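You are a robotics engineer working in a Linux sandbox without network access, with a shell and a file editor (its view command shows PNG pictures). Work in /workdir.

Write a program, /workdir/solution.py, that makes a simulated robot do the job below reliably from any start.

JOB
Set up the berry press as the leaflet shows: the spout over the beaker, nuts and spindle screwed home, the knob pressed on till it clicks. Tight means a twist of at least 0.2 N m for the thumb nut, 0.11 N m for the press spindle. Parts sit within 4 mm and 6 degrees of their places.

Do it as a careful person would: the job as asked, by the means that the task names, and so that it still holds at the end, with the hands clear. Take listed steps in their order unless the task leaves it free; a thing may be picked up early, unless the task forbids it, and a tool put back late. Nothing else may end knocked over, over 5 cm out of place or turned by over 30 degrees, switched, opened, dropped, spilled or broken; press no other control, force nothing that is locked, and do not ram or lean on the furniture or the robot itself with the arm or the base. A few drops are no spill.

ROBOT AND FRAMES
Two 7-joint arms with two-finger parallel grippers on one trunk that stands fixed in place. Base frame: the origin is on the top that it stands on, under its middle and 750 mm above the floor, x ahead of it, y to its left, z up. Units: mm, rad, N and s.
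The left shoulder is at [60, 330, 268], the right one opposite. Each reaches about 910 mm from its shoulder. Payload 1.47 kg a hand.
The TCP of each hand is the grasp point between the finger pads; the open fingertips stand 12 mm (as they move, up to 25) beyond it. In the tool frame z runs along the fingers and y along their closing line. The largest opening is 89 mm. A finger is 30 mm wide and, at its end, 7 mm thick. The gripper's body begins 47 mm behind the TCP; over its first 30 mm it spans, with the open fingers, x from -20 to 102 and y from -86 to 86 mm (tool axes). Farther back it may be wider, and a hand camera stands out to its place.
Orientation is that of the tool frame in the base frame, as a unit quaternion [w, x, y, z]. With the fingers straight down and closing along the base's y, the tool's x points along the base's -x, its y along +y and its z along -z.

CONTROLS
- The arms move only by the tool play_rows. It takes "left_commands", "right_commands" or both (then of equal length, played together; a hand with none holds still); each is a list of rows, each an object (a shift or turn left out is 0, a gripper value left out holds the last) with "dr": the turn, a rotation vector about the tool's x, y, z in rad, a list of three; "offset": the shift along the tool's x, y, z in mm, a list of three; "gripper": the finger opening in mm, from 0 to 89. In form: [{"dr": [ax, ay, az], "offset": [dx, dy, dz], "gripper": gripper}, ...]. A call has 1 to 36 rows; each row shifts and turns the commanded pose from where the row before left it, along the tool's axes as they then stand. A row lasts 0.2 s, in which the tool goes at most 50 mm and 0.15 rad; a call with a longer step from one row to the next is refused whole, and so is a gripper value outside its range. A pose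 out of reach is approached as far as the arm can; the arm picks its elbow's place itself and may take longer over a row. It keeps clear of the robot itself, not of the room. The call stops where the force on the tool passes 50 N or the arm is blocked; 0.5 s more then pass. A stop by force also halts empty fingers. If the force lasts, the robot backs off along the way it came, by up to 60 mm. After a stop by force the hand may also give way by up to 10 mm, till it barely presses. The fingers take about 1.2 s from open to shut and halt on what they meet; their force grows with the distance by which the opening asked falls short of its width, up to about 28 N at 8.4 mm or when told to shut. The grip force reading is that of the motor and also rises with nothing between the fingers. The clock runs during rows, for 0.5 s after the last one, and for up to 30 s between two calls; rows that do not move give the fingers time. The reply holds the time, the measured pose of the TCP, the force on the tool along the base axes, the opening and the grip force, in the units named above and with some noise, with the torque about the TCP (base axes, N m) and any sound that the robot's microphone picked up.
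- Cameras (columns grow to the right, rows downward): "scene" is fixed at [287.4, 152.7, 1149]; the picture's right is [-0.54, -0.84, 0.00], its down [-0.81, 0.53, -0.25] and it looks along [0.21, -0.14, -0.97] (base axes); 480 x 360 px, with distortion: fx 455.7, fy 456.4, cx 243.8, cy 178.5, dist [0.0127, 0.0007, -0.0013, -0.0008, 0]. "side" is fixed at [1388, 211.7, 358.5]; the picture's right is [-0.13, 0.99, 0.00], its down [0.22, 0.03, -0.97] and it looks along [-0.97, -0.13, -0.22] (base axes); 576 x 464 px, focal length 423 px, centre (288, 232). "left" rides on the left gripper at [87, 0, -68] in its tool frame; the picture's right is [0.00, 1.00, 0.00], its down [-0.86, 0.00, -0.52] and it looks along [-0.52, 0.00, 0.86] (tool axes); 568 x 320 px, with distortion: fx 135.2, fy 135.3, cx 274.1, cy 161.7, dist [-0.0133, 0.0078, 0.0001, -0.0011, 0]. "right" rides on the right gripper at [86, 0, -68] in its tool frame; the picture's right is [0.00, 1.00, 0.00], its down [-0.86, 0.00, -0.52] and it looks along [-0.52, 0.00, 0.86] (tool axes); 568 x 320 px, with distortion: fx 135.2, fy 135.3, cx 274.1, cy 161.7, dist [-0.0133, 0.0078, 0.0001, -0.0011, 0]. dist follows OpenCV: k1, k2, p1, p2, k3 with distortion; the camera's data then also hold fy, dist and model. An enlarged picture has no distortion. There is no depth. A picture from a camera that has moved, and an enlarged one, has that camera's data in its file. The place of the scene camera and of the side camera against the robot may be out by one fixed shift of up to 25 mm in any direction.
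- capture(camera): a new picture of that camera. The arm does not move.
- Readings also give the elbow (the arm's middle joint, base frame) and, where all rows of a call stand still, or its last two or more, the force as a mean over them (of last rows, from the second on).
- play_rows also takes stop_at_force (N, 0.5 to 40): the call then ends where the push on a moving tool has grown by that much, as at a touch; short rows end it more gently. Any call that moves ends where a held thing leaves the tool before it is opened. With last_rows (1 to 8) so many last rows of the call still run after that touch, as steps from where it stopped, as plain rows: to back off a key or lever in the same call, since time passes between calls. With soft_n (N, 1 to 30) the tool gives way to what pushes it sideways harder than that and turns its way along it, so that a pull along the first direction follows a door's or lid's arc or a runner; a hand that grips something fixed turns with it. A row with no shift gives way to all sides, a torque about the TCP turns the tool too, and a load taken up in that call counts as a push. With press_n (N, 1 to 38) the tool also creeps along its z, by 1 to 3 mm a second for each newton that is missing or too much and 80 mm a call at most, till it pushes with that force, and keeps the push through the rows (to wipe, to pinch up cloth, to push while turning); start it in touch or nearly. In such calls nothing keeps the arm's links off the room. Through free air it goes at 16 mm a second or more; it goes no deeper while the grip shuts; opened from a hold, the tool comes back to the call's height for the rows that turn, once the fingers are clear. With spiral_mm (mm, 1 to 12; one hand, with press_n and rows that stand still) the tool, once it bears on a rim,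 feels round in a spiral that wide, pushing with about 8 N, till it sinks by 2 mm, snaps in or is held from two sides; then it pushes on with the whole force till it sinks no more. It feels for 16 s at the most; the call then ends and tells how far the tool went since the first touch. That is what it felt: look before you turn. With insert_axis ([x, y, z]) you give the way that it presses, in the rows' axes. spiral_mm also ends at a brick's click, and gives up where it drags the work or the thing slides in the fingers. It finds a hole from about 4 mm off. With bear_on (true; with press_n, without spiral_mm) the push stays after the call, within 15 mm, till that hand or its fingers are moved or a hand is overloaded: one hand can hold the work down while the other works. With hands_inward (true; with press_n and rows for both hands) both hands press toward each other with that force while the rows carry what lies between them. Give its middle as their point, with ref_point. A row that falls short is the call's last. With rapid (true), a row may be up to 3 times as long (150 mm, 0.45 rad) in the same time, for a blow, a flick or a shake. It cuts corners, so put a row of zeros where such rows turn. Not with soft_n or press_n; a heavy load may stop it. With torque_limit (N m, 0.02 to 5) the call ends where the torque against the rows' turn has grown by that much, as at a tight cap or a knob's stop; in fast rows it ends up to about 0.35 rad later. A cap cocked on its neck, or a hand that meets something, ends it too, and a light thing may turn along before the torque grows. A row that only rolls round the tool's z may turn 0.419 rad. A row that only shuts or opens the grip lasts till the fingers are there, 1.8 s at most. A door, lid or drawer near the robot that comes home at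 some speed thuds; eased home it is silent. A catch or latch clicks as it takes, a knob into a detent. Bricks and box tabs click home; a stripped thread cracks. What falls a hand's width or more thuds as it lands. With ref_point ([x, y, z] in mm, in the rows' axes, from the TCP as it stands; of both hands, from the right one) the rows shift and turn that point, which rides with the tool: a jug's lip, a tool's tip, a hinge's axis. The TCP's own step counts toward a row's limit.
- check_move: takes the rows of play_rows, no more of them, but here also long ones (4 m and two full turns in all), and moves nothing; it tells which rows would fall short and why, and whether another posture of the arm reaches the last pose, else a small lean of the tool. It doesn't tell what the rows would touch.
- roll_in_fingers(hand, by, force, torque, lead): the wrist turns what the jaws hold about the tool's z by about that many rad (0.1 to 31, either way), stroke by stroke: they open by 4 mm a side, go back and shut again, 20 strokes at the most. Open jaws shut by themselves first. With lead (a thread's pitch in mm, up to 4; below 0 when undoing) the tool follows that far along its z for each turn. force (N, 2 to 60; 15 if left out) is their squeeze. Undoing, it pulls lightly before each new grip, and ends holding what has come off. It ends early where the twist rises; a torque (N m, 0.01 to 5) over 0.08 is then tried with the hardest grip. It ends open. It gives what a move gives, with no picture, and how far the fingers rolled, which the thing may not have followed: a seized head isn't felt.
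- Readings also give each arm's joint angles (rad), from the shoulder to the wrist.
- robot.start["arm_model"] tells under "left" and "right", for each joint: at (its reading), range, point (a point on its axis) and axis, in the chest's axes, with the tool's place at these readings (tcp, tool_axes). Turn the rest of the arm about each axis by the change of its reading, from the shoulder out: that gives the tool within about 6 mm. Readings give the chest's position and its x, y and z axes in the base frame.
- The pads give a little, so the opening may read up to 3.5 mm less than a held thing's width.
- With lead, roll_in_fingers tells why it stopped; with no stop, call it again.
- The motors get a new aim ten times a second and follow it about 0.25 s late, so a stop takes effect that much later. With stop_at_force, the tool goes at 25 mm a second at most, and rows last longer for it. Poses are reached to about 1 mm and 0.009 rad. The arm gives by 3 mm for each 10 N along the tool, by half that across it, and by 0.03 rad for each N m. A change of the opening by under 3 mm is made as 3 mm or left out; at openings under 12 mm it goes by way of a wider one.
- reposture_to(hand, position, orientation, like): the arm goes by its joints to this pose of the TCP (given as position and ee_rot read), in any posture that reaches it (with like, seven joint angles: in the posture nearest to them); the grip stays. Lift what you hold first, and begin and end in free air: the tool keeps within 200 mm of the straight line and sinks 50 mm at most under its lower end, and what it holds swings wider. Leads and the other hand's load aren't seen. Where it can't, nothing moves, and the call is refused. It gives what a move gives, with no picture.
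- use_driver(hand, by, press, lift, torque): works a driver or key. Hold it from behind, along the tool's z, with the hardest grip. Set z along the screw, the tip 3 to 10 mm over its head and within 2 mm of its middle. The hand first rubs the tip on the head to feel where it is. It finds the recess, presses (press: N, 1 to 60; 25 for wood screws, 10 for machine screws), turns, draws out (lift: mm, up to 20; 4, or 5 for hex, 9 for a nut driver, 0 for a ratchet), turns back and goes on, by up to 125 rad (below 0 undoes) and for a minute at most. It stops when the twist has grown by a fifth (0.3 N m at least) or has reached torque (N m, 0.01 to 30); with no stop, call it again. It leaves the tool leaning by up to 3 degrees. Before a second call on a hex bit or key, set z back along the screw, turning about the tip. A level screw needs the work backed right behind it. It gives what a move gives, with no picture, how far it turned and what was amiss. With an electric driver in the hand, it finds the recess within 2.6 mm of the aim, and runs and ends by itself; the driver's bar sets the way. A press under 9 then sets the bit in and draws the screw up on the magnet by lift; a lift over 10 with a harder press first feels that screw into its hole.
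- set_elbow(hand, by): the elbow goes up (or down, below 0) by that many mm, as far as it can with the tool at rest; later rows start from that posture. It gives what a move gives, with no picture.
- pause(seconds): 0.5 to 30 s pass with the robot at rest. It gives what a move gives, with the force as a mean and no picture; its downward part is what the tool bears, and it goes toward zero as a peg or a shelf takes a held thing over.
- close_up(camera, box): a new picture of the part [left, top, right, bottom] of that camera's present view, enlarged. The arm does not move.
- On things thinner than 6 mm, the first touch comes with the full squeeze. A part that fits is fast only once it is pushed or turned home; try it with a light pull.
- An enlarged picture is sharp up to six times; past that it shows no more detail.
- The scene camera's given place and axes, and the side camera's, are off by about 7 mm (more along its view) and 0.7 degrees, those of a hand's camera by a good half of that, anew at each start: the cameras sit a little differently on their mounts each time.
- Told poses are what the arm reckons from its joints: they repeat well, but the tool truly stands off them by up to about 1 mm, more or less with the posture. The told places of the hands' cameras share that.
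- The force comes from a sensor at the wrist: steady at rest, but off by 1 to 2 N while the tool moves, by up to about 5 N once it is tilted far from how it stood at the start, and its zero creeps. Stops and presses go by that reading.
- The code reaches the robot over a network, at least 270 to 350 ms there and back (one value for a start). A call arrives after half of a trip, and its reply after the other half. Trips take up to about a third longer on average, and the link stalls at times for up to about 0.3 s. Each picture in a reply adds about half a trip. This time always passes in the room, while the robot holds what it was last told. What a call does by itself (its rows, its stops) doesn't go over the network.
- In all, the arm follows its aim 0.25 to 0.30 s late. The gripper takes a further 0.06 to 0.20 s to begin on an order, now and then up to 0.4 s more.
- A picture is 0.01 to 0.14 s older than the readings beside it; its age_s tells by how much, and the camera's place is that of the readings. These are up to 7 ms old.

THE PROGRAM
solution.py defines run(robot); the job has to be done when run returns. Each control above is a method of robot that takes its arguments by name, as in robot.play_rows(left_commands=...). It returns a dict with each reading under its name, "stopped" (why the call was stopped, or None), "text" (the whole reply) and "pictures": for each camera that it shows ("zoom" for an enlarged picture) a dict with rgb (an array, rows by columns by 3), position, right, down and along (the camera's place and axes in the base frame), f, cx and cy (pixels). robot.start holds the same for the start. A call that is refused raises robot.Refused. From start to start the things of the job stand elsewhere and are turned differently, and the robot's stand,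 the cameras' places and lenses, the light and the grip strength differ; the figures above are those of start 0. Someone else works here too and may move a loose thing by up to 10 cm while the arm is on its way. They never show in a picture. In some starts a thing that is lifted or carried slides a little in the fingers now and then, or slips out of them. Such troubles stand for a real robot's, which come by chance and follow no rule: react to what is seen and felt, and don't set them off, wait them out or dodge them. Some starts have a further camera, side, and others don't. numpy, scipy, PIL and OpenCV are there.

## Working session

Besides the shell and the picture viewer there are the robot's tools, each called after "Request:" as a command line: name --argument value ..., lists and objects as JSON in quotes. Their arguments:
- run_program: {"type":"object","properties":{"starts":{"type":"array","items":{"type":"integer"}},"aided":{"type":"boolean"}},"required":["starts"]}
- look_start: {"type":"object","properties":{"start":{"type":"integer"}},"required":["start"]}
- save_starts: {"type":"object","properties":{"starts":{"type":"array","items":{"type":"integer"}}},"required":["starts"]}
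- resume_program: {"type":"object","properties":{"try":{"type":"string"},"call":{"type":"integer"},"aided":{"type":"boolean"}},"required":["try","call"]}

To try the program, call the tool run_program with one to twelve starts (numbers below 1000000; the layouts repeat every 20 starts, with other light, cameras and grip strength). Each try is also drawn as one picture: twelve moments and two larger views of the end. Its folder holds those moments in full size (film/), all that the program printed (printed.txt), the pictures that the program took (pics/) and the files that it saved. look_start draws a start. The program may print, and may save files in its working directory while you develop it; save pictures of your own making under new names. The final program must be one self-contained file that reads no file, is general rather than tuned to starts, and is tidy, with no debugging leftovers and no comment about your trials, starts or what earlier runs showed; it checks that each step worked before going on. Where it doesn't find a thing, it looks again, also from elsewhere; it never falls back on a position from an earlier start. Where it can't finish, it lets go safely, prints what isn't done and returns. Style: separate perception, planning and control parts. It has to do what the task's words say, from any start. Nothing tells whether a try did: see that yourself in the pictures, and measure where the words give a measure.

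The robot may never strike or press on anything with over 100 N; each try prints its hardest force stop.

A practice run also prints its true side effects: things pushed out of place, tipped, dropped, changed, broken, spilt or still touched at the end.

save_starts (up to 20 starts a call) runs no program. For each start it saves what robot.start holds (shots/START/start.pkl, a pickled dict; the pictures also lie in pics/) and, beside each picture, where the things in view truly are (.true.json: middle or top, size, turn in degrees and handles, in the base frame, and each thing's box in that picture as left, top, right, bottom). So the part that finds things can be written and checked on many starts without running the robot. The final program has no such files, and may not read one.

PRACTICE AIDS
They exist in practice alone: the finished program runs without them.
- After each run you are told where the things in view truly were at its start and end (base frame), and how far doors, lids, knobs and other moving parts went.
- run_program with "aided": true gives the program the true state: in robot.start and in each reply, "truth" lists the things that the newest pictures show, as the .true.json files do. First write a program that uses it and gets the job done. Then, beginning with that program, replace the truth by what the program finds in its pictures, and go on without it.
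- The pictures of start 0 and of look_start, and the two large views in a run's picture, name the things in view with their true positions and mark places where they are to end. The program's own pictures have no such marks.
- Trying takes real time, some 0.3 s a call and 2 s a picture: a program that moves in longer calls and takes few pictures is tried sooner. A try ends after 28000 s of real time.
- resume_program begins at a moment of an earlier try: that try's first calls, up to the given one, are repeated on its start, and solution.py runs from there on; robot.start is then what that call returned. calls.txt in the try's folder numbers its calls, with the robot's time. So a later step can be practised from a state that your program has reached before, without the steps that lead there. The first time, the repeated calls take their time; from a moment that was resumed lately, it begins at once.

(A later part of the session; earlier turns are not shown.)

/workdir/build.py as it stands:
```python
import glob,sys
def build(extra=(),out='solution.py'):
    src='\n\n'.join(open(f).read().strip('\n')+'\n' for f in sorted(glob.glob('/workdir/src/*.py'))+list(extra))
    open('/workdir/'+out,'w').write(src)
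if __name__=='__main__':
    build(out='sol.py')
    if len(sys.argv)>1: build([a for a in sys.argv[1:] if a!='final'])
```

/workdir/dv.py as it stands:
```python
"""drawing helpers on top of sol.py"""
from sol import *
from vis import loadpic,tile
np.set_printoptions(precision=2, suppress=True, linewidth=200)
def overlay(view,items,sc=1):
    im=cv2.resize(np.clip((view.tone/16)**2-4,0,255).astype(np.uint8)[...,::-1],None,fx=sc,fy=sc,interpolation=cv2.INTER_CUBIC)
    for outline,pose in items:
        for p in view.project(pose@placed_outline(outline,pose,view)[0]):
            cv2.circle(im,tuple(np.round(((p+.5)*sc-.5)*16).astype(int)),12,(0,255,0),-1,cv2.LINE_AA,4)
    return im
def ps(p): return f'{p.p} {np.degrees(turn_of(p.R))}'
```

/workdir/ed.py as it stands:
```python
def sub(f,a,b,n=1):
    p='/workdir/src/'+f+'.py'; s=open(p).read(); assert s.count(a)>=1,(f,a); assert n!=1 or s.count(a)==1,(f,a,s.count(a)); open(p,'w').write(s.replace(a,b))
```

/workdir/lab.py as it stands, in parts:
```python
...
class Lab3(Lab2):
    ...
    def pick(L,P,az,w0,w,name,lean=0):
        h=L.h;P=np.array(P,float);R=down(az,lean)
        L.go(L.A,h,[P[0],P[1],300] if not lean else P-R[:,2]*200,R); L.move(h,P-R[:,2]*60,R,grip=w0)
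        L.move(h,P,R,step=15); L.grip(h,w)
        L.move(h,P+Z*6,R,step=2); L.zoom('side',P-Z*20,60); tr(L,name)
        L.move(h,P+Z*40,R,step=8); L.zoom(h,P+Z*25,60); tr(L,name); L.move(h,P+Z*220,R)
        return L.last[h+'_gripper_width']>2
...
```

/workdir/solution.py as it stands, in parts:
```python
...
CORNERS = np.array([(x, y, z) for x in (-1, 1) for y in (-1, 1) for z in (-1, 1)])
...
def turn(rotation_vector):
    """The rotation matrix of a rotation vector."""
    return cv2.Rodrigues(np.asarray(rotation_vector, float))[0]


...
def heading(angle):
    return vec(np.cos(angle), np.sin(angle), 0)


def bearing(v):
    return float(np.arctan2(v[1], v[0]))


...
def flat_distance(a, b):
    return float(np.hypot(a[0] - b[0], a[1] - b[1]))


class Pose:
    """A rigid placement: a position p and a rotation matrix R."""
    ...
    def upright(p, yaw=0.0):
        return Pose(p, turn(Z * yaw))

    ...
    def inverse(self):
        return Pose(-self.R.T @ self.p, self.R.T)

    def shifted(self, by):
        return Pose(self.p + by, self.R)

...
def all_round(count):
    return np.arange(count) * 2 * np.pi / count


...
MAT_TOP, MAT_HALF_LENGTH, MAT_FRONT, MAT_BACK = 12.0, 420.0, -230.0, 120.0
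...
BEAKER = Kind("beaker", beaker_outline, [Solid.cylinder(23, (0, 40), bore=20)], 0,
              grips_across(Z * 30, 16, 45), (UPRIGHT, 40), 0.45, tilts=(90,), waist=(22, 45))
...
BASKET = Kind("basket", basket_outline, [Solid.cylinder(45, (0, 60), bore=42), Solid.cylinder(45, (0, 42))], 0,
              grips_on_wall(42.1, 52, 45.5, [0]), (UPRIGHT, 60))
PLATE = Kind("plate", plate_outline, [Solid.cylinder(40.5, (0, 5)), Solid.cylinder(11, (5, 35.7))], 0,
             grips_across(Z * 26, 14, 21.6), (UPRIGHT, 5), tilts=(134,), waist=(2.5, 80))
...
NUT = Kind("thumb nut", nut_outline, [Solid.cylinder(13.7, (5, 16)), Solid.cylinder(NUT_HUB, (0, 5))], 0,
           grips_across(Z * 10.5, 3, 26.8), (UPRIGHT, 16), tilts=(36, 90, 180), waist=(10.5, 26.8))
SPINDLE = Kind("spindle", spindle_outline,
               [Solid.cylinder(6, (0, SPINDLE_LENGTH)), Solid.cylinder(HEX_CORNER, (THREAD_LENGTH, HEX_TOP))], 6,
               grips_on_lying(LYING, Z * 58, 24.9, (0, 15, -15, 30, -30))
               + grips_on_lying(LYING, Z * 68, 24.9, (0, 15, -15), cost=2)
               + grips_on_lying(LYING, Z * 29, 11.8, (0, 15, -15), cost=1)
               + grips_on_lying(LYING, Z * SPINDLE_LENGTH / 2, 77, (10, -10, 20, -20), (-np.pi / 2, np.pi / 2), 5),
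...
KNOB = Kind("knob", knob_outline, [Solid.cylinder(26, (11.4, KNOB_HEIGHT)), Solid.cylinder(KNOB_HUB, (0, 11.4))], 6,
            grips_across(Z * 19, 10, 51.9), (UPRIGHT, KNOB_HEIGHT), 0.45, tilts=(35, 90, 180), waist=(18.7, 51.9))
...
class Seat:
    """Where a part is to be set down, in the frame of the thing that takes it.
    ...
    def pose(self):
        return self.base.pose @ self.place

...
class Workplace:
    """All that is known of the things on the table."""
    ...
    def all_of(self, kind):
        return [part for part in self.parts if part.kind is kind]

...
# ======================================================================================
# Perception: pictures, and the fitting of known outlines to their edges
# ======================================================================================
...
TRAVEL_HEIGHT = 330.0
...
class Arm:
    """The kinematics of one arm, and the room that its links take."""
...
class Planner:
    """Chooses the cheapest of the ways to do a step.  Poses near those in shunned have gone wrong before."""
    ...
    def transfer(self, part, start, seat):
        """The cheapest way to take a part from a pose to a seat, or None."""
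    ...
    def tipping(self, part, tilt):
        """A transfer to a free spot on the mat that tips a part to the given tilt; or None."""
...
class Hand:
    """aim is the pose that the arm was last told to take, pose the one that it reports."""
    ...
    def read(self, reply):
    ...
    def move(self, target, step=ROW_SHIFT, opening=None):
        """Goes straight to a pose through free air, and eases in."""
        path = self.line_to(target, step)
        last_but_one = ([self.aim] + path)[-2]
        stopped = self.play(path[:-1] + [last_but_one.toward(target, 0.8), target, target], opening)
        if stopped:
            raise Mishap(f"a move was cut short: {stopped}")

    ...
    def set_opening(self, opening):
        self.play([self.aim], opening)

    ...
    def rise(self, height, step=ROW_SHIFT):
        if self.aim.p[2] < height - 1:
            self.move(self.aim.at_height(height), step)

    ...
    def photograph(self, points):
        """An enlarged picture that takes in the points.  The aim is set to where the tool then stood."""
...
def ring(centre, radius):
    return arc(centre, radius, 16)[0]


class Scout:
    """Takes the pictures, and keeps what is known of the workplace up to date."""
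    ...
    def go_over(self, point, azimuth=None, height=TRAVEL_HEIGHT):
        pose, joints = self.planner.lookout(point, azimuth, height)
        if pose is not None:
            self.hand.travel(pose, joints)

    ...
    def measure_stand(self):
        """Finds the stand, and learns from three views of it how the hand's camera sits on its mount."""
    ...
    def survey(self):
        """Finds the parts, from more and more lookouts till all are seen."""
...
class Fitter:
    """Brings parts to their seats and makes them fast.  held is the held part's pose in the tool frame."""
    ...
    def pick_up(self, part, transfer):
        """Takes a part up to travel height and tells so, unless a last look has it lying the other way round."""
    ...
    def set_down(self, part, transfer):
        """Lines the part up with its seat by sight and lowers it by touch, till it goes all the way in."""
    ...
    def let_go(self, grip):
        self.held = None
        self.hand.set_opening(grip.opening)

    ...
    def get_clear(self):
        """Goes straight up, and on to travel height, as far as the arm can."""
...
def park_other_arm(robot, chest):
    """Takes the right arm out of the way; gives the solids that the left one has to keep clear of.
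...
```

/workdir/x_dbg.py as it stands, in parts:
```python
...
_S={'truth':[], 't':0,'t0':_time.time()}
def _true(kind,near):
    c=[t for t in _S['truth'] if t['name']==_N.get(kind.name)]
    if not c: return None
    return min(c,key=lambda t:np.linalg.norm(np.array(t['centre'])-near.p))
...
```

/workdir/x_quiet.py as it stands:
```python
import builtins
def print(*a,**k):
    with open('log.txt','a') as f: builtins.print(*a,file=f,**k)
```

```bash
cd /workdir; for s in 29 30; do echo "=== $s"; cat runs/032_start$s/printed.txt | cut -c1-200; wc -l runs/032_start$s/log.txt; done; grep -nE "FELL|SEARCHED|^[a-z ]+: |^> " runs/032_start30/log.txt | cut -c1-230 | head -90
```

```text
=== 29
thumb nut FAILED it isn't where it was 80.7
knob fell [598.0, 140.0, 29.0] 39 end tilt 0 606
beaker fell [629.0, 113.0, 32.0] 0 end tilt 0 57
thumb nut fell [242.0, -155.0, 20.0] 180 end tilt 0 135
Traceback (most recent call last):
  File "solution.py", line 2099, in run
    spot=P.free_spots(part)[0]; seat=Seat(W.stand,Pose(spot),0,part.kind.grips)
         ~~~~~~~~~~~~~~~~~~^^^
IndexError: list index out of range
153 runs/032_start29/log.txt
=== 30
thumb nut fell [316.0, -194.0, 20.0] 0 end tilt 0 57
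knob FAILED knob: no grip on it is within reach 1076.7
beaker FAILED beaker: something is in the way 2208.0
thumb nut FAILED thumb nut: no grip on it is within reach 2907.4
plate FAILED the plate is nowhere to be seen 3223.9
322 runs/032_start30/log.txt
1:survey missing: [] stand [394.   71.2   0. ] block [168.6  64.1  12.4] mount [-0.  -1.1  3.3] t 40.1
5:  SEARCHED (array([ 314.2, -193.3,   11.9]), 'err[-1.8  0.7 -0.1] tilt0.0/0') TRUE [([584.0, 132.0, 20.0], 0), ([316.0, -194.0, 20.0], 0)]
6:FELL {'name': 'thumb nut', 'centre': [316.0, -194.0, 20.0], 'size': [28.0, 28.0, 16.0], 'yaw': -144.0, 'tilt': 0, 'foot_top_z': [12.0, 28.0]}
7:> thumb nut t116  at[ 314.2 -193.3   11.9] w27/42 lean0 cost 0.0+0.0+0.0
19:  SEARCHED (array([599.2, 226.9,  11.9]), 'err[-1.8 -0.1 -0.1] y0.3 tilt0.0/180') TRUE [([601.0, 227.0, 25.0], 180)]
20:FELL {'name': 'star knob', 'centre': [601.0, 227.0, 25.0], 'size': [52.0, 52.0, 26.0], 'yaw': 74.0, 'tilt': 180, 'foot_top_z': [12.0, 38.0]}
21:> knob t220  at[599.2 226.9  11.9] w52/67 lean0 cost 0.0+0.1+0.1
24:> knob t235 STOP at[599.7 227.1  37.2] w52/66 lean35 cost 2.3+1.0+0.8
31:  SEARCHED (array([636.1, 235.6,  38. ]), 'err[-9.  6.  1.] tilt90.1/90') TRUE [([654.0, 239.0, 37.0], 90)]
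32:> knob t518 STOP at[636.1 235.6  38. ] w52/64 lean0 cost 0.0+3.4+0.2
39:  SEARCHED (array([600.6, 189. ,  38. ]), 'err[-9.5  5.4  1. ] tilt90.0/90') TRUE [([618.0, 194.0, 37.0], 90)]
40:> knob t616 STOP at[600.6 189.   38. ] w52/66 lean35 cost 0.0+0.7+2.4
43:knob: it isn't where it was
46:  SEARCHED (array([603.9, 186.5,  37.4]), 'err[-6.3  2.9  0.4] tilt90.0/90') TRUE [([618.0, 194.0, 37.0], 90)]
47:> knob t681 STOP at[603.9 186.5  37.4] w52/66 lean35 cost 0.0+2.8+2.3
50:knob: it isn't where it was
53:  SEARCHED (array([603.6, 186.7,  37.4]), 'err[-6.6  3.   0.4] tilt90.0/90') TRUE [([618.0, 194.0, 37.0], 90)]
54:> knob t752 STOP at[603.6 186.7  37.4] w52/66 lean35 cost 0.0+4.8+2.3
57:knob: it isn't where it was
60:  SEARCHED (array([422.7, 344.9,  -0. ]), 'err[-195.3  150.9  -24. ] y22.6 tilt0.0/90') TRUE [([618.0, 194.0, 37.0], 90)]
61:knob: no grip on it is within reach
64:  SEARCHED (array([423.5, 346. ,  -0. ]), 'err[-194.5  152.   -24. ] y22.7 tilt0.0/90') TRUE [([618.0, 194.0, 37.0], 90)]
65:knob: no grip on it is within reach
68:  SEARCHED (array([264.9, -49.2,  38. ]), 'err[-340.2 -241.3    1. ] tilt90.0/90') TRUE [([618.0, 194.0, 37.0], 90)]
69:knob: no grip on it is within reach
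72:  SEARCHED (array([267.8, -47.4,  38. ]), 'err[-339.  -234.8    1. ] tilt90.0/90') TRUE [([618.0, 194.0, 37.0], 90)]
73:knob: no grip on it is within reach
76:  SEARCHED (array([264.4, -41.1,  38. ]), 'err[-342.1 -228.9    1. ] tilt90.0/90') TRUE [([618.0, 194.0, 37.0], 90)]
77:knob: no grip on it is within reach
80:  SEARCHED (array([264.4, -41. ,  38. ]), 'err[-342.2 -228.7    1. ] tilt89.9/90') TRUE [([618.0, 194.0, 37.0], 90)]
81:knob: no grip on it is within reach
84:  SEARCHED (array([263. , -38.8,  38. ]), 'err[-344.2 -225.7    1. ] tilt89.9/90') TRUE [([618.0, 194.0, 37.0], 90)]
85:knob: no grip on it is within reach
88:  SEARCHED (array([843.8, 250.6,  26. ]), 'err[216.7  47.4 -11. ] tilt90.1/90') TRUE [([618.0, 194.0, 37.0], 90)]
89:knob: no grip on it is within reach
92:  SEARCHED (array([843.5, 249. ,  26. ]), 'err[216.3  45.7 -11. ] tilt90.2/90') TRUE [([618.0, 194.0, 37.0], 90)]
93:knob: no grip on it is within reach
96:  SEARCHED (array([843.3, 249.1,  26.1]), 'err[216.1  45.9 -11. ] tilt90.2/90') TRUE [([618.0, 194.0, 37.0], 90)]
97:knob: no grip on it is within reach
102:  SEARCHED (array([ 226.9, -191.5,   11.6]), 'err[-1.1  0.5 -0.4] tilt0.0/0') TRUE [([228.0, -192.0, 32.0], 0)]
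103:FELL {'name': 'juice beaker', 'centre': [228.0, -192.0, 32.0], 'size': [46.0, 46.0, 40.0], 'yaw': 2.0, 'tilt': 0, 'foot_top_z': [12.0, 52.0]}
104:> beaker t1126  at[ 226.9 -191.5   11.6] w45/60 lean0 cost 0.0+0.0+0.1
108:beaker: something is in the way
111:  SEARCHED (array([ 225.8, -191.7,   11.1]), 'err[-1.2  1.3 -0.9] tilt0.0/0') TRUE [([227.0, -193.0, 32.0], 0)]
112:> beaker t1194  at[ 225.8 -191.7   11.1] w45/60 lean0 cost 0.0+0.0+0.2
116:beaker: something is in the way
119:  SEARCHED (array([ 224.5, -192.4,   10.7]), 'err[-1.5  1.6 -1.3] tilt0.0/0') TRUE [([226.0, -194.0, 32.0], 0)]
120:> beaker t1263  at[ 224.5 -192.4   10.7] w45/60 lean0 cost 0.0+0.0+0.2
124:beaker: something is in the way
127:  SEARCHED (array([ 223.8, -192. ,   10.4]), 'err[-1.2  1.  -1.6] tilt0.0/0') TRUE [([225.0, -193.0, 32.0], 0)]
128:> beaker t1330  at[ 223.8 -192.    10.4] w45/60 lean0 cost 0.0+0.0+0.2
132:beaker: something is in the way
135:  SEARCHED (array([ 222.2, -192. ,   10.1]), 'err[-1.8  1.1 -1.9] tilt0.1/0') TRUE [([224.0, -193.0, 32.0], 0)]
136:> beaker t1397  at[ 222.2 -192.    10.1] w45/60 lean0 cost 0.0+0.0+0.2
140:beaker: something is in the way
143:  SEARCHED (array([ 221.4, -192.6,    9.8]), 'err[-1.6  1.4 -2.2] tilt0.1/0') TRUE [([223.0, -194.0, 32.0], 0)]
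144:> beaker t1466  at[ 221.4 -192.6    9.8] w45/60 lean0 cost 0.0+0.0+0.2
148:beaker: something is in the way
151:  SEARCHED (array([ 220.5, -192.8,    9.6]), 'err[-1.5  1.2 -2.4] tilt0.1/0') TRUE [([222.0, -194.0, 32.0], 0)]
152:> beaker t1534  at[ 220.5 -192.8    9.6] w45/60 lean0 cost 0.0+0.0+0.3
156:beaker: something is in the way
159:  SEARCHED (array([ 220. , -192.7,    9.5]), 'err[-2.   1.3 -2.5] tilt0.1/0') TRUE [([222.0, -194.0, 32.0], 0)]
160:> beaker t1604  at[ 220.  -192.7    9.5] w45/60 lean0 cost 0.0+0.0+0.4
164:beaker: something is in the way
167:  SEARCHED (array([ 218.7, -192.2,    9.4]), 'err[-1.2  1.8 -2.6] tilt0.1/0') TRUE [([220.0, -194.0, 32.0], 0)]
168:> beaker t1673  at[ 218.7 -192.2    9.4] w45/60 lean0 cost 0.0+0.0+0.6
172:beaker: something is in the way
175:  SEARCHED (array([ 217.7, -191.8,    9.3]), 'err[-1.2  1.1 -2.7] tilt0.1/0') TRUE [([219.0, -193.0, 32.0], 0)]
176:> beaker t1742  at[ 217.7 -191.8    9.3] w45/60 lean0 cost 0.0+0.0+0.7
180:beaker: something is in the way
183:  SEARCHED (array([ 216.9, -192. ,    9.3]), 'err[-1.   1.  -2.7] tilt0.1/0') TRUE [([218.0, -193.0, 32.0], 0)]
184:> beaker t1812  at[ 216.9 -192.     9.3] w45/60 lean0 cost 0.0+0.0+0.8
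188:beaker: something is in the way
191:  SEARCHED (array([ 215.5, -191.3,    9.2]), 'err[-1.4  1.6 -2.8] tilt0.1/0') TRUE [([217.0, -193.0, 32.0], 0)]
192:> beaker t1881  at[ 215.5 -191.3    9.2] w45/60 lean0 cost 0.0+0.0+2.1
196:beaker: something is in the way
199:  SEARCHED (array([ 214.5, -191.5,    9.2]), 'err[-1.5  1.5 -2.8] tilt0.1/0') TRUE [([216.0, -193.0, 32.0], 0)]
200:> beaker t1947  at[ 214.5 -191.5    9.2] w45/60 lean0 cost 0.0+0.0+2.2
204:beaker: something is in the way
207:  SEARCHED (array([ 212.8, -191.1,    9.2]), 'err[-1.1  1.9 -2.8] tilt0.2/0') TRUE [([214.0, -193.0, 32.0], 0)]
208:> beaker t2015  at[ 212.8 -191.1    9.2] w45/60 lean0 cost 0.0+0.0+2.2
212:beaker: something is in the way
215:  SEARCHED (array([ 211.9, -191.7,    9.1]), 'err[-1.1  1.3 -2.9] tilt0.1/0') TRUE [([213.0, -193.0, 32.0], 0)]
216:> beaker t2084  at[ 211.9 -191.7    9.1] w45/60 lean0 cost 0.0+0.0+2.2
220:beaker: something is in the way
223:  SEARCHED (array([ 210.9, -191.1,    9.1]), 'err[-1.1  1.9 -2.9] tilt0.1/0') TRUE [([212.0, -193.0, 32.0], 0)]
224:> beaker t2153  at[ 210.9 -191.1    9.1] w45/60 lean0 cost 0.0+0.0+2.2
228:beaker: something is in the way
232:  SEARCHED (array([566.8, 226.9,  11.9]), 'err[-2.2 -1.1 -0.1] tilt0.0/180') TRUE [([569.0, 228.0, 20.0], 180), ([346.0, -163.0, 20.0], 0)]
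233:FELL {'name': 'thumb nut', 'centre': [569.0, 228.0, 20.0], 'size': [28.0, 28.0, 16.0], 'yaw': -50.0, 'tilt': 180, 'foot_top_z': [12.0, 28.0]}
```

```bash
cd /workdir; cat tp.py; ls runs/032_start30 runs/032_start20; ls shots/0 shots/0/pics
```

```text
from dv import *
import pickle,json,time,sys
NAMES={'juice beaker':BEAKER,'juice pan':PAN,'currant basket':BASKET,'pressing plate':PLATE,'cross beam':BEAM,'thumb nut':NUT,'press spindle':SPINDLE,'star knob':KNOB}
def true_pose(t):
    k=NAMES[t['name']]; c=np.array(t['centre'])*[1,1,0]+Z*12; y=np.radians(t['yaw'])
    if k is SPINDLE: return Pose.upright(c,y-np.pi/2)@LYING
    if k is PAN: return Pose.upright(c-15*heading(y-np.pi/2),y)
    return Pose.upright(c,y)
def layout(i):
    T={}
    for c in ('scene','left','right','side'):
        for k in json.load(open(f'shots/{i%20}/pics/000_{c}.true.json'))['things']:
            if k['name'] in NAMES: T[(k['name'],tuple(k['centre']))]=k
    W=Workplace(); W.stand.pose=Pose.upright(vec(396.3,70.7,0)+(vec(35,35,0) if i%20==8 else 0),np.pi/4); W.block.pose=W.stand.pose@Pose(BLOCK_PLACE)
    for t in T.values():
        [p for p in W.all_of(NAMES[t['name']]) if p.pose is None][0].pose=true_pose(t)
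    return W
def setup(i):
    s=pickle.load(open(f'shots/{i}/start.pkl','rb')); W=layout(i)
    chest=Pose(s['chest position'],np.array(s['chest axes']).T)
    A=Arm(s['arm_model']['left'],chest); B=Arm(s['arm_model']['right'],chest)
    q=np.array([0.777,-0.297,-2.772,1.03,-0.106,1.831,0.059])
    W.robot_solids=[Solid.cylinder(r,(z-r,z+r),x,y) for x,y,z,r in B.spheres(q)[:6]]+[Solid.cylinder(63,(0,320),60,-330),Solid.cylinder(35,(0,1200),25,0),Solid.cylinder(60,(0,120),25,0)]
    return W,Planner(A,W)
def plan_all(W,P,show=5):
    out=[]
    for n,(part,seat) in enumerate(leaflet_steps(W)):
      for k in range(4):
        r=P.next_transfer(part,seat)
        if r is None: out.append(f'{part.kind.name[-4:]} NONE'); part.pose=seat.pose; break
        stop=r.seat is not seat and r.seat is not seat.via
        if stop or r.grip.cost+r.pick.cost+r.place.cost>show: out.append(f'{part.kind.name[-4:]} {"STOP" if stop else ""} w{r.grip.width:.0f}/{r.grip.opening:.0f} lean {np.degrees(np.arccos(-r.pick.pose.R[2,2])):.0f} {r.grip.cost:.1f}+{r.pick.cost:.1f}+{r.place.cost:.1f}')
        part.pose=r.place.pose@r.grip.pose.inverse()
        if r.seat is seat: break
      else: out.append('LOOP')
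      if seat.thread: part.pose=part.pose.shifted(-Z*seat.thread.travel)
    return out
if __name__=='__main__':
  for i in map(int,sys.argv[1:]):
    W,P=setup(i); t=time.time()
    print(i,' | '.join(plan_all(W,P)),'%.1fs'%(time.time()-t),flush=True)
runs/032_start20:
calls.txt
film.png
log.txt
printed.txt
solution.py
state0.pkl
stops.txt

runs/032_start30:
calls.txt
film.png
log.txt
printed.txt
solution.py
state0.pkl
stops.txt
shots/0:
pics
start.pkl

shots/0/pics:
000_left.json
000_left.png
000_left.true.json
000_right.json
000_right.png
000_right.true.json
000_scene.json
000_scene.png
000_scene.true.json
000_side.json
000_side.png
000_side.true.json
```

```bash
cd /workdir; for d in runs/0[12][0-9]_start* runs/031_start*; do f=$d/printed.txt; [ -f $d/log.txt ] && f=$d/log.txt; n=$(grep -c "isn't in the fingers" $f); if [ $n -gt 0 ]; then echo "== $d"; grep -E -A6 "isn't in the fingers" $f | grep -E "fingers|SEARCHED" | cut -c1-210 | head -6; fi; done
```

```text
== runs/021_start1
basket: it isn't in the fingers
== runs/022_start43
basket: it isn't in the fingers
  SEARCHED (array([ 169.7, -226.2,   10.8]), 'err[ 1.6  1.8 -1.2] tilt0.2/0') TRUE [([168.0, -228.0, 42.0], 0)]
basket: it isn't in the fingers
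  SEARCHED (array([ 169.7, -226.2,   10.4]), 'err[ 1.6  1.8 -1.6] tilt0.1/0') TRUE [([168.0, -228.0, 42.0], 0)]
basket: it isn't in the fingers
  SEARCHED (array([ 169.9, -226.3,   10.3]), 'err[ 1.8  1.7 -1.7] tilt0.1/0') TRUE [([168.0, -228.0, 42.0], 0)]
== runs/022_start44
pan: it isn't in the fingers
  SEARCHED (array([ 127.2, -134.9,   10.9]), 'err[-0.6  1.3 -1.1] y-0.2 tilt0.1/0') TRUE [([119.0, -124.0, 24.0], 0)]
pan: it isn't in the fingers
  SEARCHED (array([ 127.1, -134.8,   10.6]), 'err[-0.6  1.3 -1.3] y-0.4 tilt0.1/0') TRUE [([119.0, -124.0, 24.0], 0)]
pan: it isn't in the fingers
  SEARCHED (array([ 126.8, -134.8,   10.5]), 'err[-0.9  1.4 -1.5] y-0.6 tilt0.1/0') TRUE [([119.0, -124.0, 24.0], 0)]
== runs/022_start47
pan: it isn't in the fingers
  SEARCHED (array([151.6, -72.5,  11.9]), 'err[ 0.4 -0.2 -0.1] y-0.2 tilt0.0/0') TRUE [([162.0, -62.0, 24.0], 0)]
== runs/022_start48
beaker: it isn't in the fingers
  SEARCHED (array([ 172.7, -124.1,   11.8]), 'err[-0.4 -0.1 -0.2] tilt0.0/0') TRUE [([173.0, -124.0, 32.0], 0)]
beaker: it isn't in the fingers
  SEARCHED (array([ 172.9, -124.5,   11.8]), 'err[-0.1 -0.5 -0.2] tilt0.0/0') TRUE [([173.0, -124.0, 32.0], 0)]
beaker: it isn't in the fingers
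  SEARCHED (array([ 172.4, -124.3,   11.8]), 'err[-0.6 -0.3 -0.2] tilt0.0/0') TRUE [([173.0, -124.0, 32.0], 0)]
== runs/022_start49
beaker: it isn't in the fingers
  SEARCHED (array([ 177. , -190.9,   11.4]), 'err[ 0.  -0.9 -0.6] tilt0.1/0') TRUE [([177.0, -190.0, 32.0], 0)]
beaker: it isn't in the fingers
  SEARCHED (array([ 177.3, -190.8,   11.1]), 'err[ 0.3 -0.8 -0.9] tilt0.2/0') TRUE [([177.0, -190.0, 32.0], 0)]
beaker: it isn't in the fingers
  SEARCHED (array([ 177.2, -190.9,   10.8]), 'err[ 0.2 -1.  -1.2] tilt0.2/0') TRUE [([177.0, -190.0, 32.0], 0)]
== runs/022_start50
beaker: it isn't in the fingers
  SEARCHED (array([ 148.3, -183.7,   11.1]), 'err[ 0.3  1.2 -0.9] tilt0.1/0') TRUE [([148.0, -185.0, 32.0], 0)]
beaker: it isn't in the fingers
  SEARCHED (array([ 148.2, -183.8,   10.7]), 'err[ 0.2  1.1 -1.3] tilt0.1/0') TRUE [([148.0, -185.0, 32.0], 0)]
beaker: it isn't in the fingers
  SEARCHED (array([ 148.2, -183.9,   10.4]), 'err[ 0.3  1.1 -1.6] tilt0.2/0') TRUE [([148.0, -185.0, 32.0], 0)]
== runs/026_start61
pan: it isn't in the fingers
  SEARCHED (array([ 250.9, -308.3,   11.1]), 'err[ 0.1 -0.2 -0.9] y-0.1 tilt0.1/0') TRUE [([237.0, -314.0, 24.0], 0)]
== runs/028_start81
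pan: it isn't in the fingers
  SEARCHED (array([ 233.6, -303. ,   10.9]), 'err[ 0.1 -0.6 -1.1] y-0.4 tilt0.0/0') TRUE [([224.0, -314.0, 24.0], 0)]
pan: it isn't in the fingers
  SEARCHED (array([ 234.9, -303.6,   10.6]), 'err[ 0.4 -0.2 -1.4] y-0.3 tilt0.1/0') TRUE [([225.0, -315.0, 24.0], 0)]
pan: the fingers met something on the way down
pan: it isn't in the fingers
== runs/031_start92
thumb nut: it isn't in the fingers
  SEARCHED None TRUE [([458.0, 133.0, 184.0], 0), ([410.0, -86.0, 37.0], 180)]
== runs/031_start97
thumb nut: it isn't in the fingers
  SEARCHED (array([624.8, 336.4,  11.8]), 'err[-0.2 -0.6 -0.2] tilt0.0/0') TRUE [([625.0, 337.0, 20.0], 0), ([407.0, 272.0, 8.0], 180)]
thumb nut: it isn't in the fingers
  SEARCHED (array([408.9, 272.1,  11.9]), 'err[ 0.9 -0.9 11.9] tilt0.1/180') TRUE [([458.0, 133.0, 184.0], 0), ([408.0, 273.0, 8.0], 180)]
thumb nut: it isn't in the fingers
  SEARCHED (array([406.7, 270.6,  11.8]), 'err[ 1.7 -0.5 11.8] tilt0.1/180') TRUE [([458.0, 133.0, 184.0], 0), ([405.0, 271.0, 8.0], 180)]
```

```bash
cd /workdir; ls runs | awk -F_ '{a[$1]=a[$1]" "$2} END{for(k in a) print k,a[k]}' | sort | sed 's/start//g'; cat dv.py
```

```text
002  0
003  0
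004  0
005  0
006  0
007  0
008  0
009  0
010  0
011  0
012  0
013  0
014  0
015  0
016  1 5
017  20 22 23 24 26 27 28 29 30
018  31 32 33 34 35 36 37 38 39
019  0
020  0
021  1 12
022  43 44 47 48 49 50
023  49
024  49
025  47
026  61 63 64 68 69 70
027  1 11 5 6 7 9
028  81 86 88 89 90 98
029  81
030  0 1 23 28 7 9
031  101 82 85 87 92 97
032  20 22 24 26 29 30
"""drawing helpers on top of sol.py"""
from sol import *
from vis import loadpic,tile
np.set_printoptions(precision=2, suppress=True, linewidth=200)
def overlay(view,items,sc=1):
    im=cv2.resize(np.clip((view.tone/16)**2-4,0,255).astype(np.uint8)[...,::-1],None,fx=sc,fy=sc,interpolation=cv2.INTER_CUBIC)
    for outline,pose in items:
        for p in view.project(pose@placed_outline(outline,pose,view)[0]):
            cv2.circle(im,tuple(np.round(((p+.5)*sc-.5)*16).astype(int)),12,(0,255,0),-1,cv2.LINE_AA,4)
    return im
def ps(p): return f'{p.p} {np.degrees(turn_of(p.R))}'
```

View /workdir/runs/032_start30/film.png

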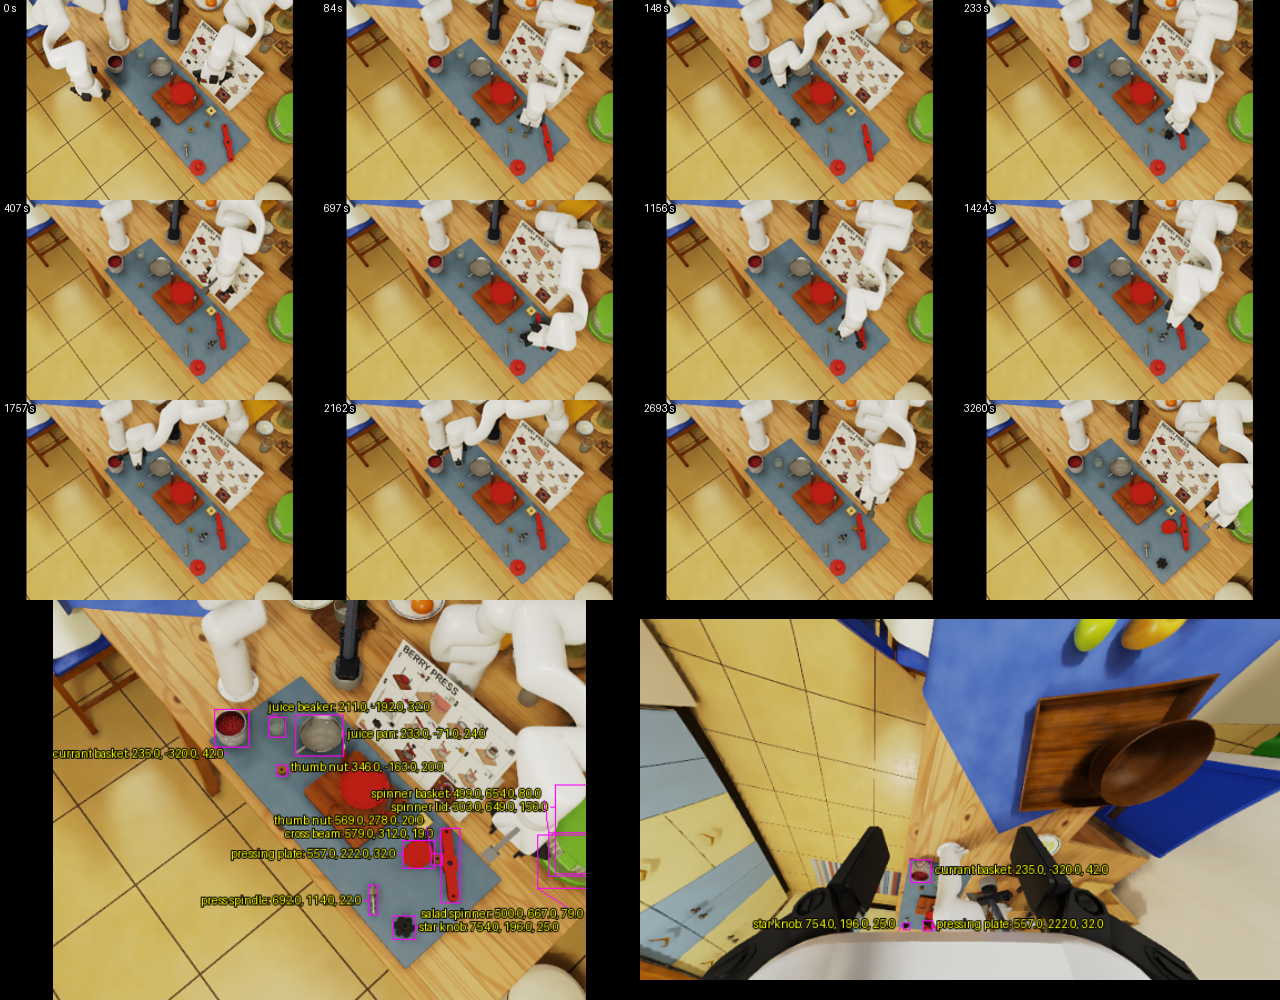

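```bash
cd /workdir; sed -n 228,322p runs/032_start30/log.txt | cut -c1-200 | grep -vE "RECOVER|STANDMOTION" | head -70; for s in 24 26; do cat runs/032_start$s/printed.txt | head -6; done
```

```text
beaker: something is in the way
  look thumb nut s0.91 d[ 1.1 -0.  -0.1] err[-1.7 -0.5 -1.5] tilt0.0/0
  look thumb nut s0.90 d[-0.3 -0.   0.5] err[-1.1  0.2 -1.1] tilt0.2/0
  SEARCHED (array([566.8, 226.9,  11.9]), 'err[-2.2 -1.1 -0.1] tilt0.0/180') TRUE [([569.0, 228.0, 20.0], 180), ([346.0, -163.0, 20.0], 0)]
FELL {'name': 'thumb nut', 'centre': [569.0, 228.0, 20.0], 'size': [28.0, 28.0, 16.0], 'yaw': -50.0, 'tilt': 180, 'foot_top_z': [12.0, 28.0]}
> thumb nut t2263  at[566.8 226.9  11.9] w27/42 lean0 cost 0.0+0.3+0.0
  look thumb nut s0.57 d[ 0.8 -3.1 -0.1] err[-1.5 -4.2 -0.1] tilt0.0/180
  look thumb nut s0.78 d[ 0.9  0.4 -0.4] err[-1.3 -0.8 -0.4] tilt180.0/180
> thumb nut t2279 STOP at[567.7 227.2  27.6] w27/41 lean35 cost 3.5+0.3+2.0
  look thumb nut s0.82 d[-0.5  2.3 -0.7] err[-1.8  1.5 -1.1] tilt180.0/180
  look thumb nut s0.38 d[ 2.8 -5.4 -0. ] err[ 1.5 -6.2 -0.5] tilt0.0/180
thumb nut: the fingers met something on the way down
  SEARCHED (array([566.9, 227.2,  12. ]), 'err[-2.1 -0.8 -0. ] tilt0.0/180') TRUE [([569.0, 228.0, 20.0], 180), ([346.0, -163.0, 20.0], 0)]
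> thumb nut t2319  at[566.9 227.2  12. ] w27/42 lean0 cost 0.0+0.3+0.0
  look thumb nut s0.57 d[-0.3 -3.2 -0. ] err[-2.4 -3.9 -0.1] tilt0.0/180
  look thumb nut s0.80 d[ 0.6  0.2 -0.5] err[-1.5 -0.5 -0.5] tilt180.0/180
> thumb nut t2336 STOP at[567.5 227.5  27.5] w27/41 lean55 cost 4.5+1.3+0.3
  look thumb nut s0.78 d[ 0.   1.9 -0.1] err[-1.4  1.3 -0.6] tilt180.0/180
  look thumb nut s0.78 d[ 0.2  1.8 -0.1] err[-1.3  1.3 -0.6] tilt0.0/180
thumb nut: it isn't in the fingers
  SEARCHED (array([560.5, 244.1,  16.5]), 'err[-5.5  1.6  2.9] tilt36.0/180') TRUE [([570.0, 240.0, 20.0], 180), ([346.0, -163.0, 20.0], 0)]
> thumb nut t2392 STOP at[560.5 244.1  16.5] w27/41 lean20 cost 1.3+2.8+0.1
  look thumb nut s0.53 d[ 1.6 -0.2 -0. ] err[-3.7  1.8  2.9] tilt36.0/180
  look thumb nut s0.45 d[0.7 1.3 0. ] err[-4.9  2.8  3. ] tilt144.0/180
  look thumb nut s0.20 d[-2.6  1.9 -0.1] err[-5.2  1.   1.8] tilt35.9/178
thumb nut: something is in the way
  SEARCHED (array([554.8, 247.4,  16.5]), 'err[-6.9  1.5  2.9] tilt36.0/180') TRUE [([566.0, 244.0, 20.0], 180), ([346.0, -163.0, 20.0], 0)]
> thumb nut t2486 STOP at[554.8 247.4  16.5] w27/41 lean20 cost 3.0+2.6+0.2
  look thumb nut s0.51 d[ 2.6 -0.2  0. ] err[-4.1  1.9  2.9] tilt36.0/180
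  look thumb nut s0.47 d[ 3.1  1.2 -0. ] err[-4.2  1.1  2.9] tilt144.0/180
thumb nut: it isn't in the fingers
  SEARCHED (array([559.6, 256.7,  11.9]), 'err[-1.4 -0.3 -0.1] tilt0.0/180') TRUE [([561.0, 257.0, 20.0], 180), ([346.0, -163.0, 20.0], 0)]
> thumb nut t2544  at[559.6 256.7  11.9] w27/42 lean42 cost 3.5+2.2+0.5
  look thumb nut s0.76 d[ 1.5  0.8 -0.1] err[ 0.   0.4 -0.2] tilt0.0/180
  look thumb nut s0.84 d[ 0.9  0.7 -0.1] err[-0.5  0.3 -0.2] tilt180.0/180
thumb nut: it isn't in the fingers
  SEARCHED (array([561.3, 258.9,  11.7]), 'err[-1.7 -0.1 -0.3] tilt0.0/180') TRUE [([563.0, 259.0, 20.0], 180), ([346.0, -163.0, 20.0], 0)]
> thumb nut t2588  at[561.3 258.9  11.7] w27/42 lean30 cost 2.5+3.9+0.2
  look thumb nut s0.43 d[-2.2 -5.4 -0.1] err[-3.9 -5.5 -0.3] tilt0.0/180
  look thumb nut s0.82 d[ 1.   1.4 -0.6] err[-0.7  1.3 -0.9] tilt180.0/180
> thumb nut t2608 STOP at[562.3 260.3  27.1] w27/41 lean55 cost 4.5+5.4+0.3
  look thumb nut s0.78 d[-0.1  0.2 -0.1] err[-0.8  1.5 -1. ] tilt180.0/180
  look thumb nut s0.84 d[ 0.   0.3 -0. ] err[-0.7  1.5 -0.9] tilt0.0/180
thumb nut: the fingers met something on the way down
  SEARCHED (array([561.1, 259.2,  27.9]), 'err[-1.9  0.2 -0.1] tilt180.0/180') TRUE [([563.0, 259.0, 20.0], 180), ([346.0, -163.0, 20.0], 0)]
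> thumb nut t2693 STOP at[561.1 259.2  27.9] w27/41 lean35 cost 3.5+3.2+2.0
  look thumb nut s0.80 d[ 0.9  1.1 -0.5] err[-1.   1.2 -0.6] tilt180.0/180
  look thumb nut s0.30 d[ 0.9 -0.  -0.1] err[-1.1  0.1 -0.2] tilt0.0/180
thumb nut: it isn't in the fingers
  SEARCHED (array([562. , 262.9,  27.4]), 'err[-2.  -0.1 -0.6] tilt180.0/180') TRUE [([564.0, 263.0, 20.0], 180), ([346.0, -163.0, 20.0], 0)]
> thumb nut t2745 STOP at[562.  262.9  27.4] w27/41 lean55 cost 4.5+7.2+0.3
  look thumb nut s0.79 d[ 1.7  0.9 -0.1] err[-0.4  0.8 -0.7] tilt180.0/180
  look thumb nut s0.82 d[ 1.7  0.9 -0.1] err[-0.3  0.8 -0.7] tilt0.0/180
thumb nut: it isn't in the fingers
  SEARCHED (array([565.5, 270.5,  11.9]), 'err[-1.5 -0.5 -0.1] tilt0.0/180') TRUE [([567.0, 271.0, 20.0], 180), ([346.0, -163.0, 20.0], 0)]
> thumb nut t2794  at[565.5 270.5  11.9] w27/42 lean30 cost 2.5+7.2+0.2
  look thumb nut s0.36 d[ 1.  -5.4  0. ] err[-0.5 -5.9 -0.1] tilt0.0/180
  look thumb nut s0.80 d[ 0.8  1.2 -0.9] err[-0.7  0.7 -1. ] tilt180.0/180
> thumb nut t2819 STOP at[566.3 271.7  27. ] w27/41 lean55 cost 4.5+12.7+0.3
  look thumb nut s0.84 d[ 0.1  0.3 -0. ] err[-0.6  1.  -1. ] tilt180.0/180
  look thumb nut s0.82 d[ 0.3  0.3 -0.1] err[-0.4  0.9 -1.1] tilt0.0/180
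thumb nut: it isn't in the fingers
  SEARCHED (array([566.8, 278.4,  27. ]), 'err[-2.2  0.4 -1. ] tilt180.0/180') TRUE [([569.0, 278.0, 20.0], 180), ([346.0, -163.0, 20.0], 0)]
thumb nut: no grip on it is within reach
  SEARCHED (array([566.5, 278. ,  26.9]), 'err[-2.5 -0.  -1.1] tilt180.0/180') TRUE [([569.0, 278.0, 20.0], 180), ([346.0, -163.0, 20.0], 0)]
thumb nut: no grip on it is within reach
  SEARCHED (array([566.9, 278.1,  26.8]), 'err[-2.1  0.1 -1.2] tilt180.0/180') TRUE [([569.0, 278.0, 20.0], 180), ([346.0, -163.0, 20.0], 0)]
thumb nut: no grip on it is within reach
  look plate s0.89 d[ 1.6 -1.   0.3] err[-0.8 -0.3 -3.2] tilt0.1/0
  look plate s0.90 d[-0.7 -0.2  0.9] err[-0.8 -0.6 -2.3] tilt0.2/0
thumb nut fell [294.0, -114.0, 25.0] 90 end tilt 0 169
knob FAILED it isn't where it was 292.4
beaker fell [363.0, -183.0, 32.0] 0 end tilt 0 192
thumb nut FAILED a move was cut short: stopped (left hand): the held thing left the tool; the commanded pose is now the measured one 557.2
Traceback (most recent call last):
Traceback (most recent call last):
  File "solution.py", line 2107, in run
```

```bash
cd /workdir; for d in runs/02[6-9]_start* runs/031_start*; do f=$d/printed.txt; [ -f $d/log.txt ] && f=$d/log.txt; n=$(grep -c "left the tool" $f); if [ $n -gt 0 ]; then echo "== $d"; grep -E -A6 "left the tool" $f | grep -E "left the|RECOVER|SEARCHED" | sed 's/a move was cut short: stopped (left hand)://; s/the commanded pose is now the measured one//' | cut -c1-210 | head -9; fi; done
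```

```text
== runs/026_start61
beaker: a move was cut short: stopped in row 6 (left hand): the held thing left the tool; 
  RECOVER t 90.7 tcp [ 486.9 -122.7  112.8] w 21.1 was [ 487.2 -122.5   11.6]
  SEARCHED (array([ 486.7, -121.8,   51.8]), 'err[ 0.7  0.2 -0.2] tilt180.0/0') TRUE [([486.0, -122.0, 32.0], 0)]
== runs/026_start69
pan: a move was cut short: stopped in row 6 (left hand): the held thing left the tool; 
  RECOVER t 137.4 tcp [180.2 -18.3 100.7] w 0.0 was [224.1 -60.   11.1]
  SEARCHED (array([221.1, -57.6,  11. ]), 'err[-0.2 -0.1 -0.9] y0.7 tilt0.1/0') TRUE [([232.0, -68.0, 24.0], 0)]
beam: a move was cut short: stopped in row 7 (left hand): the held thing left the tool; 
  RECOVER t 314.2 tcp [590.8 270.6 107.6] w 14.0 was [590.5 270.1  12.1]
  SEARCHED (array([590.8, 271.1,  11.9]), 'err[ 0.8 -0.9 -0.1] y0.3 tilt0.2/0') TRUE [([590.0, 272.0, 19.0], 0)]
== runs/031_start101
beam: a move was cut short: stopped in row 10 (left hand): the held thing left the tool; 
  RECOVER t 282.9 tcp [547.4 295.  127.7] w 0.0 was [509.  327.5  11.6]
  SEARCHED (array([514.5, 324.2,  11.5]), 'err[ 0.6  1.2 -0.5] y0.1 tilt0.1/0') TRUE [([514.0, 323.0, 19.0], 0)]
== runs/031_start85
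thumb nut: a move was cut short: stopped in row 5 (left hand): the held thing left the tool; 
  RECOVER t 350.4 tcp [705.5 285.   93.2] w 0.0 was [705.3 284.9  11.4]
  SEARCHED (array([704.8, 284.9,  11.2]), 'err[-1.2 -1.1 -0.8] tilt0.1/0') TRUE [([503.0, -124.0, 20.0], 0), ([706.0, 286.0, 20.0], 0)]
== runs/031_start92
beaker: a move was cut short: stopped in row 10 (left hand): the held thing left the tool; 
  RECOVER t 89.7 tcp [565.  -55.6 140.5] w 22.5 was [565.2 -56.4  11.3]
  SEARCHED (array([570.6, -51.8,  10.8]), 'err[ 0.6 -0.8 -1.2] tilt0.1/0') TRUE [([570.0, -51.0, 32.0], 0)]
thumb nut: a move was cut short: stopped in row 9 (left hand): the held thing left the tool; 
  RECOVER t 538.5 tcp [ 498.  -140.2  129.7] w 0.0 was [ 498.1 -140.    11.6]
  SEARCHED (array([ 460.6, -166.2,   12. ]), 'err[ 0.6 -0.2 -0. ] tilt0.0/180') TRUE [([458.0, 133.0, 184.0], 0), ([460.0, -166.0, 20.0], 180)]
== runs/031_start97
basket:  the held thing left the tool; 
  RECOVER t 188.3 tcp [411.5   1.3 358.6] w 0.0 was [ 234.9 -275.1   11. ]
  SEARCHED (array([ 371. , -120. ,   11.6]), 'err[-4.  -3.  -9.4] tilt0.0/14') TRUE [([375.0, -117.0, 51.0], 14)]
basket: a move was cut short: stopped in row 8 (left hand): the held thing left the tool; 
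  RECOVER t 232.3 tcp [ 336.2 -143.   161. ] w 0.0 was [ 372.9 -122.6   11.4]
  SEARCHED (array([ 348.7, -134.7,   11. ]), 'err[ 0.6 -0.7 -1. ] tilt0.1/0') TRUE [([348.0, -134.0, 42.0], 0)]
beam: a move was cut short: stopped in row 9 (left hand): the held thing left the tool; 
  RECOVER t 363.4 tcp [527.8 320.5 127.1] w 11.6 was [522.9 323.2  11.7]
  SEARCHED (array([523.7, 323.6,  11.6]), 'err[-0.3 -0.4 -0.4] y0.2 tilt0.1/0') TRUE [([524.0, 324.0, 19.0], 0)]
```

```bash
cd /workdir; python3 - <<'E'
from ed import sub
sub('17_things','tilts=(35, 90, 180)','tilts=(39, 90, 180)')
E
cat > x_exp.py <<'E'
import pickle
def run(robot):
    chest = Pose(robot.start["chest position"], np.array(robot.start["chest axes"], float).T)
    W, hand = Workplace(), Hand(robot, "left")
    P = Planner(Arm(robot.start["arm_model"]["left"], chest), W); S = Scout(hand, P); F = Fitter(hand, P, S)
    W.robot_solids = park_other_arm(robot, chest); hand.rise(TRAVEL_HEIGHT); S.measure_stand(); S.survey()
    rng=np.random.default_rng(int(robot.start['pictures']['scene']['f']*100))
    PP=lambda p:None if p is None else (p.p,p.R)
    def snap(points):
        pic=hand.photograph(points); return ({k:(np.asarray(v) if k=='rgb' else v) for k,v in pic.items()},PP(hand.aim),hand.opening)
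    def shots(part,tag):
        p=part.pose.p*[1,1,0]+Z*25; S.go_over(p); out=[snap(p+CORNERS*(140,140,20))]
        t=_true(part.kind,part.pose)
        if t is None: builtins.print(tag,'not seen'); return None
        p=np.array(t['centre'])+rng.uniform(-6,6,3)*[1,1,0]; r=part.kind.radius+30
        o=bearing(p-P.arm.shoulder); S.go_over(p); out.append(snap(ring(p,r)))
        for az in (o+np.pi/2,o-np.pi/2):
            S.go_over(p+170*heading(az),az); out.append(snap(ring(p,r)))
        pickle.dump(dict(pics=out,true=t,index=W.parts.index(part),things=[(PP(t.pose),t.fitted) for t in [W.stand,W.block]+W.parts],mount=PP(S.mount)),open(f'set_{tag}.pkl','wb'))
        builtins.print(tag,t['centre'],'tilt',t['tilt'],'moved',round(flat_distance(t['centre'],part.pose.p)),'t',round(_S['t']))
        return t
    def drop(part,tag,most):
        spot=W.stand.pose.inverse()@part.pose.p; spot[2]=MAT_TOP
        seat=Seat(W.stand,W.stand.pose.inverse()@part.pose,0,part.kind.grips,[0.0] if part.kind.symmetry else all_round(24))
        tr=P.transfer(part,part.pose,seat)
        if tr is None: builtins.print(tag,'no transfer'); return
        F.pick_up(part,tr); hand.move(tr.pick.pose.shifted(Z*rng.uniform(90,150)))
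        a=rng.uniform(0,2*np.pi); ang=rng.uniform(.3,1)*most
        hand.move(Pose(hand.aim.p,turn(heading(a)*ang)@hand.aim.R)); F.let_go(tr.grip); F.get_clear()
        t=shots(part,tag)
        if t: part.pose=Pose.upright(np.array(t['centre'])*[1,1,0]+Z*12,part.pose.yaw) if part.kind is not SPINDLE else part.pose
    knob=W.all_of(KNOB)[0]
    def guarded(f):
        try: f()
        except (Mishap,Failure,robot.Refused) as e:
            builtins.print('FAILED',str(e)[:80],_S['t']); F.held=None; hand.set_opening(min(89,hand.opening+15)); F.get_clear()
    def tips():
        for deg in (90,39,0):
            tr=P.tipping(knob,np.radians(deg))
            if tr is None: builtins.print('no tipping',deg); return
            if not F.pick_up(knob,tr): builtins.print('reversed'); F.get_clear(); return
            F.set_down(knob,tr); F.let_go(tr.grip); F.get_clear()
            if deg: shots(knob,f'knob{deg}')
        drop(knob,'knobdrop',.3)
    guarded(tips)
    for k,part in enumerate([W.all_of(SPINDLE)[0],W.all_of(PLATE)[0],*W.all_of(NUT),W.all_of(BEAKER)[0],W.all_of(BASKET)[0]]):
        if _S['t']<620: guarded(lambda:drop(part,f'{part.kind.name.split()[-1]}{k}',.3))
E
python3 build.py x_dbg.py x_quiet.py x_exp.py; python3 -c "import ast;ast.parse(open('solution.py').read())"
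```

```text
(no output)
```

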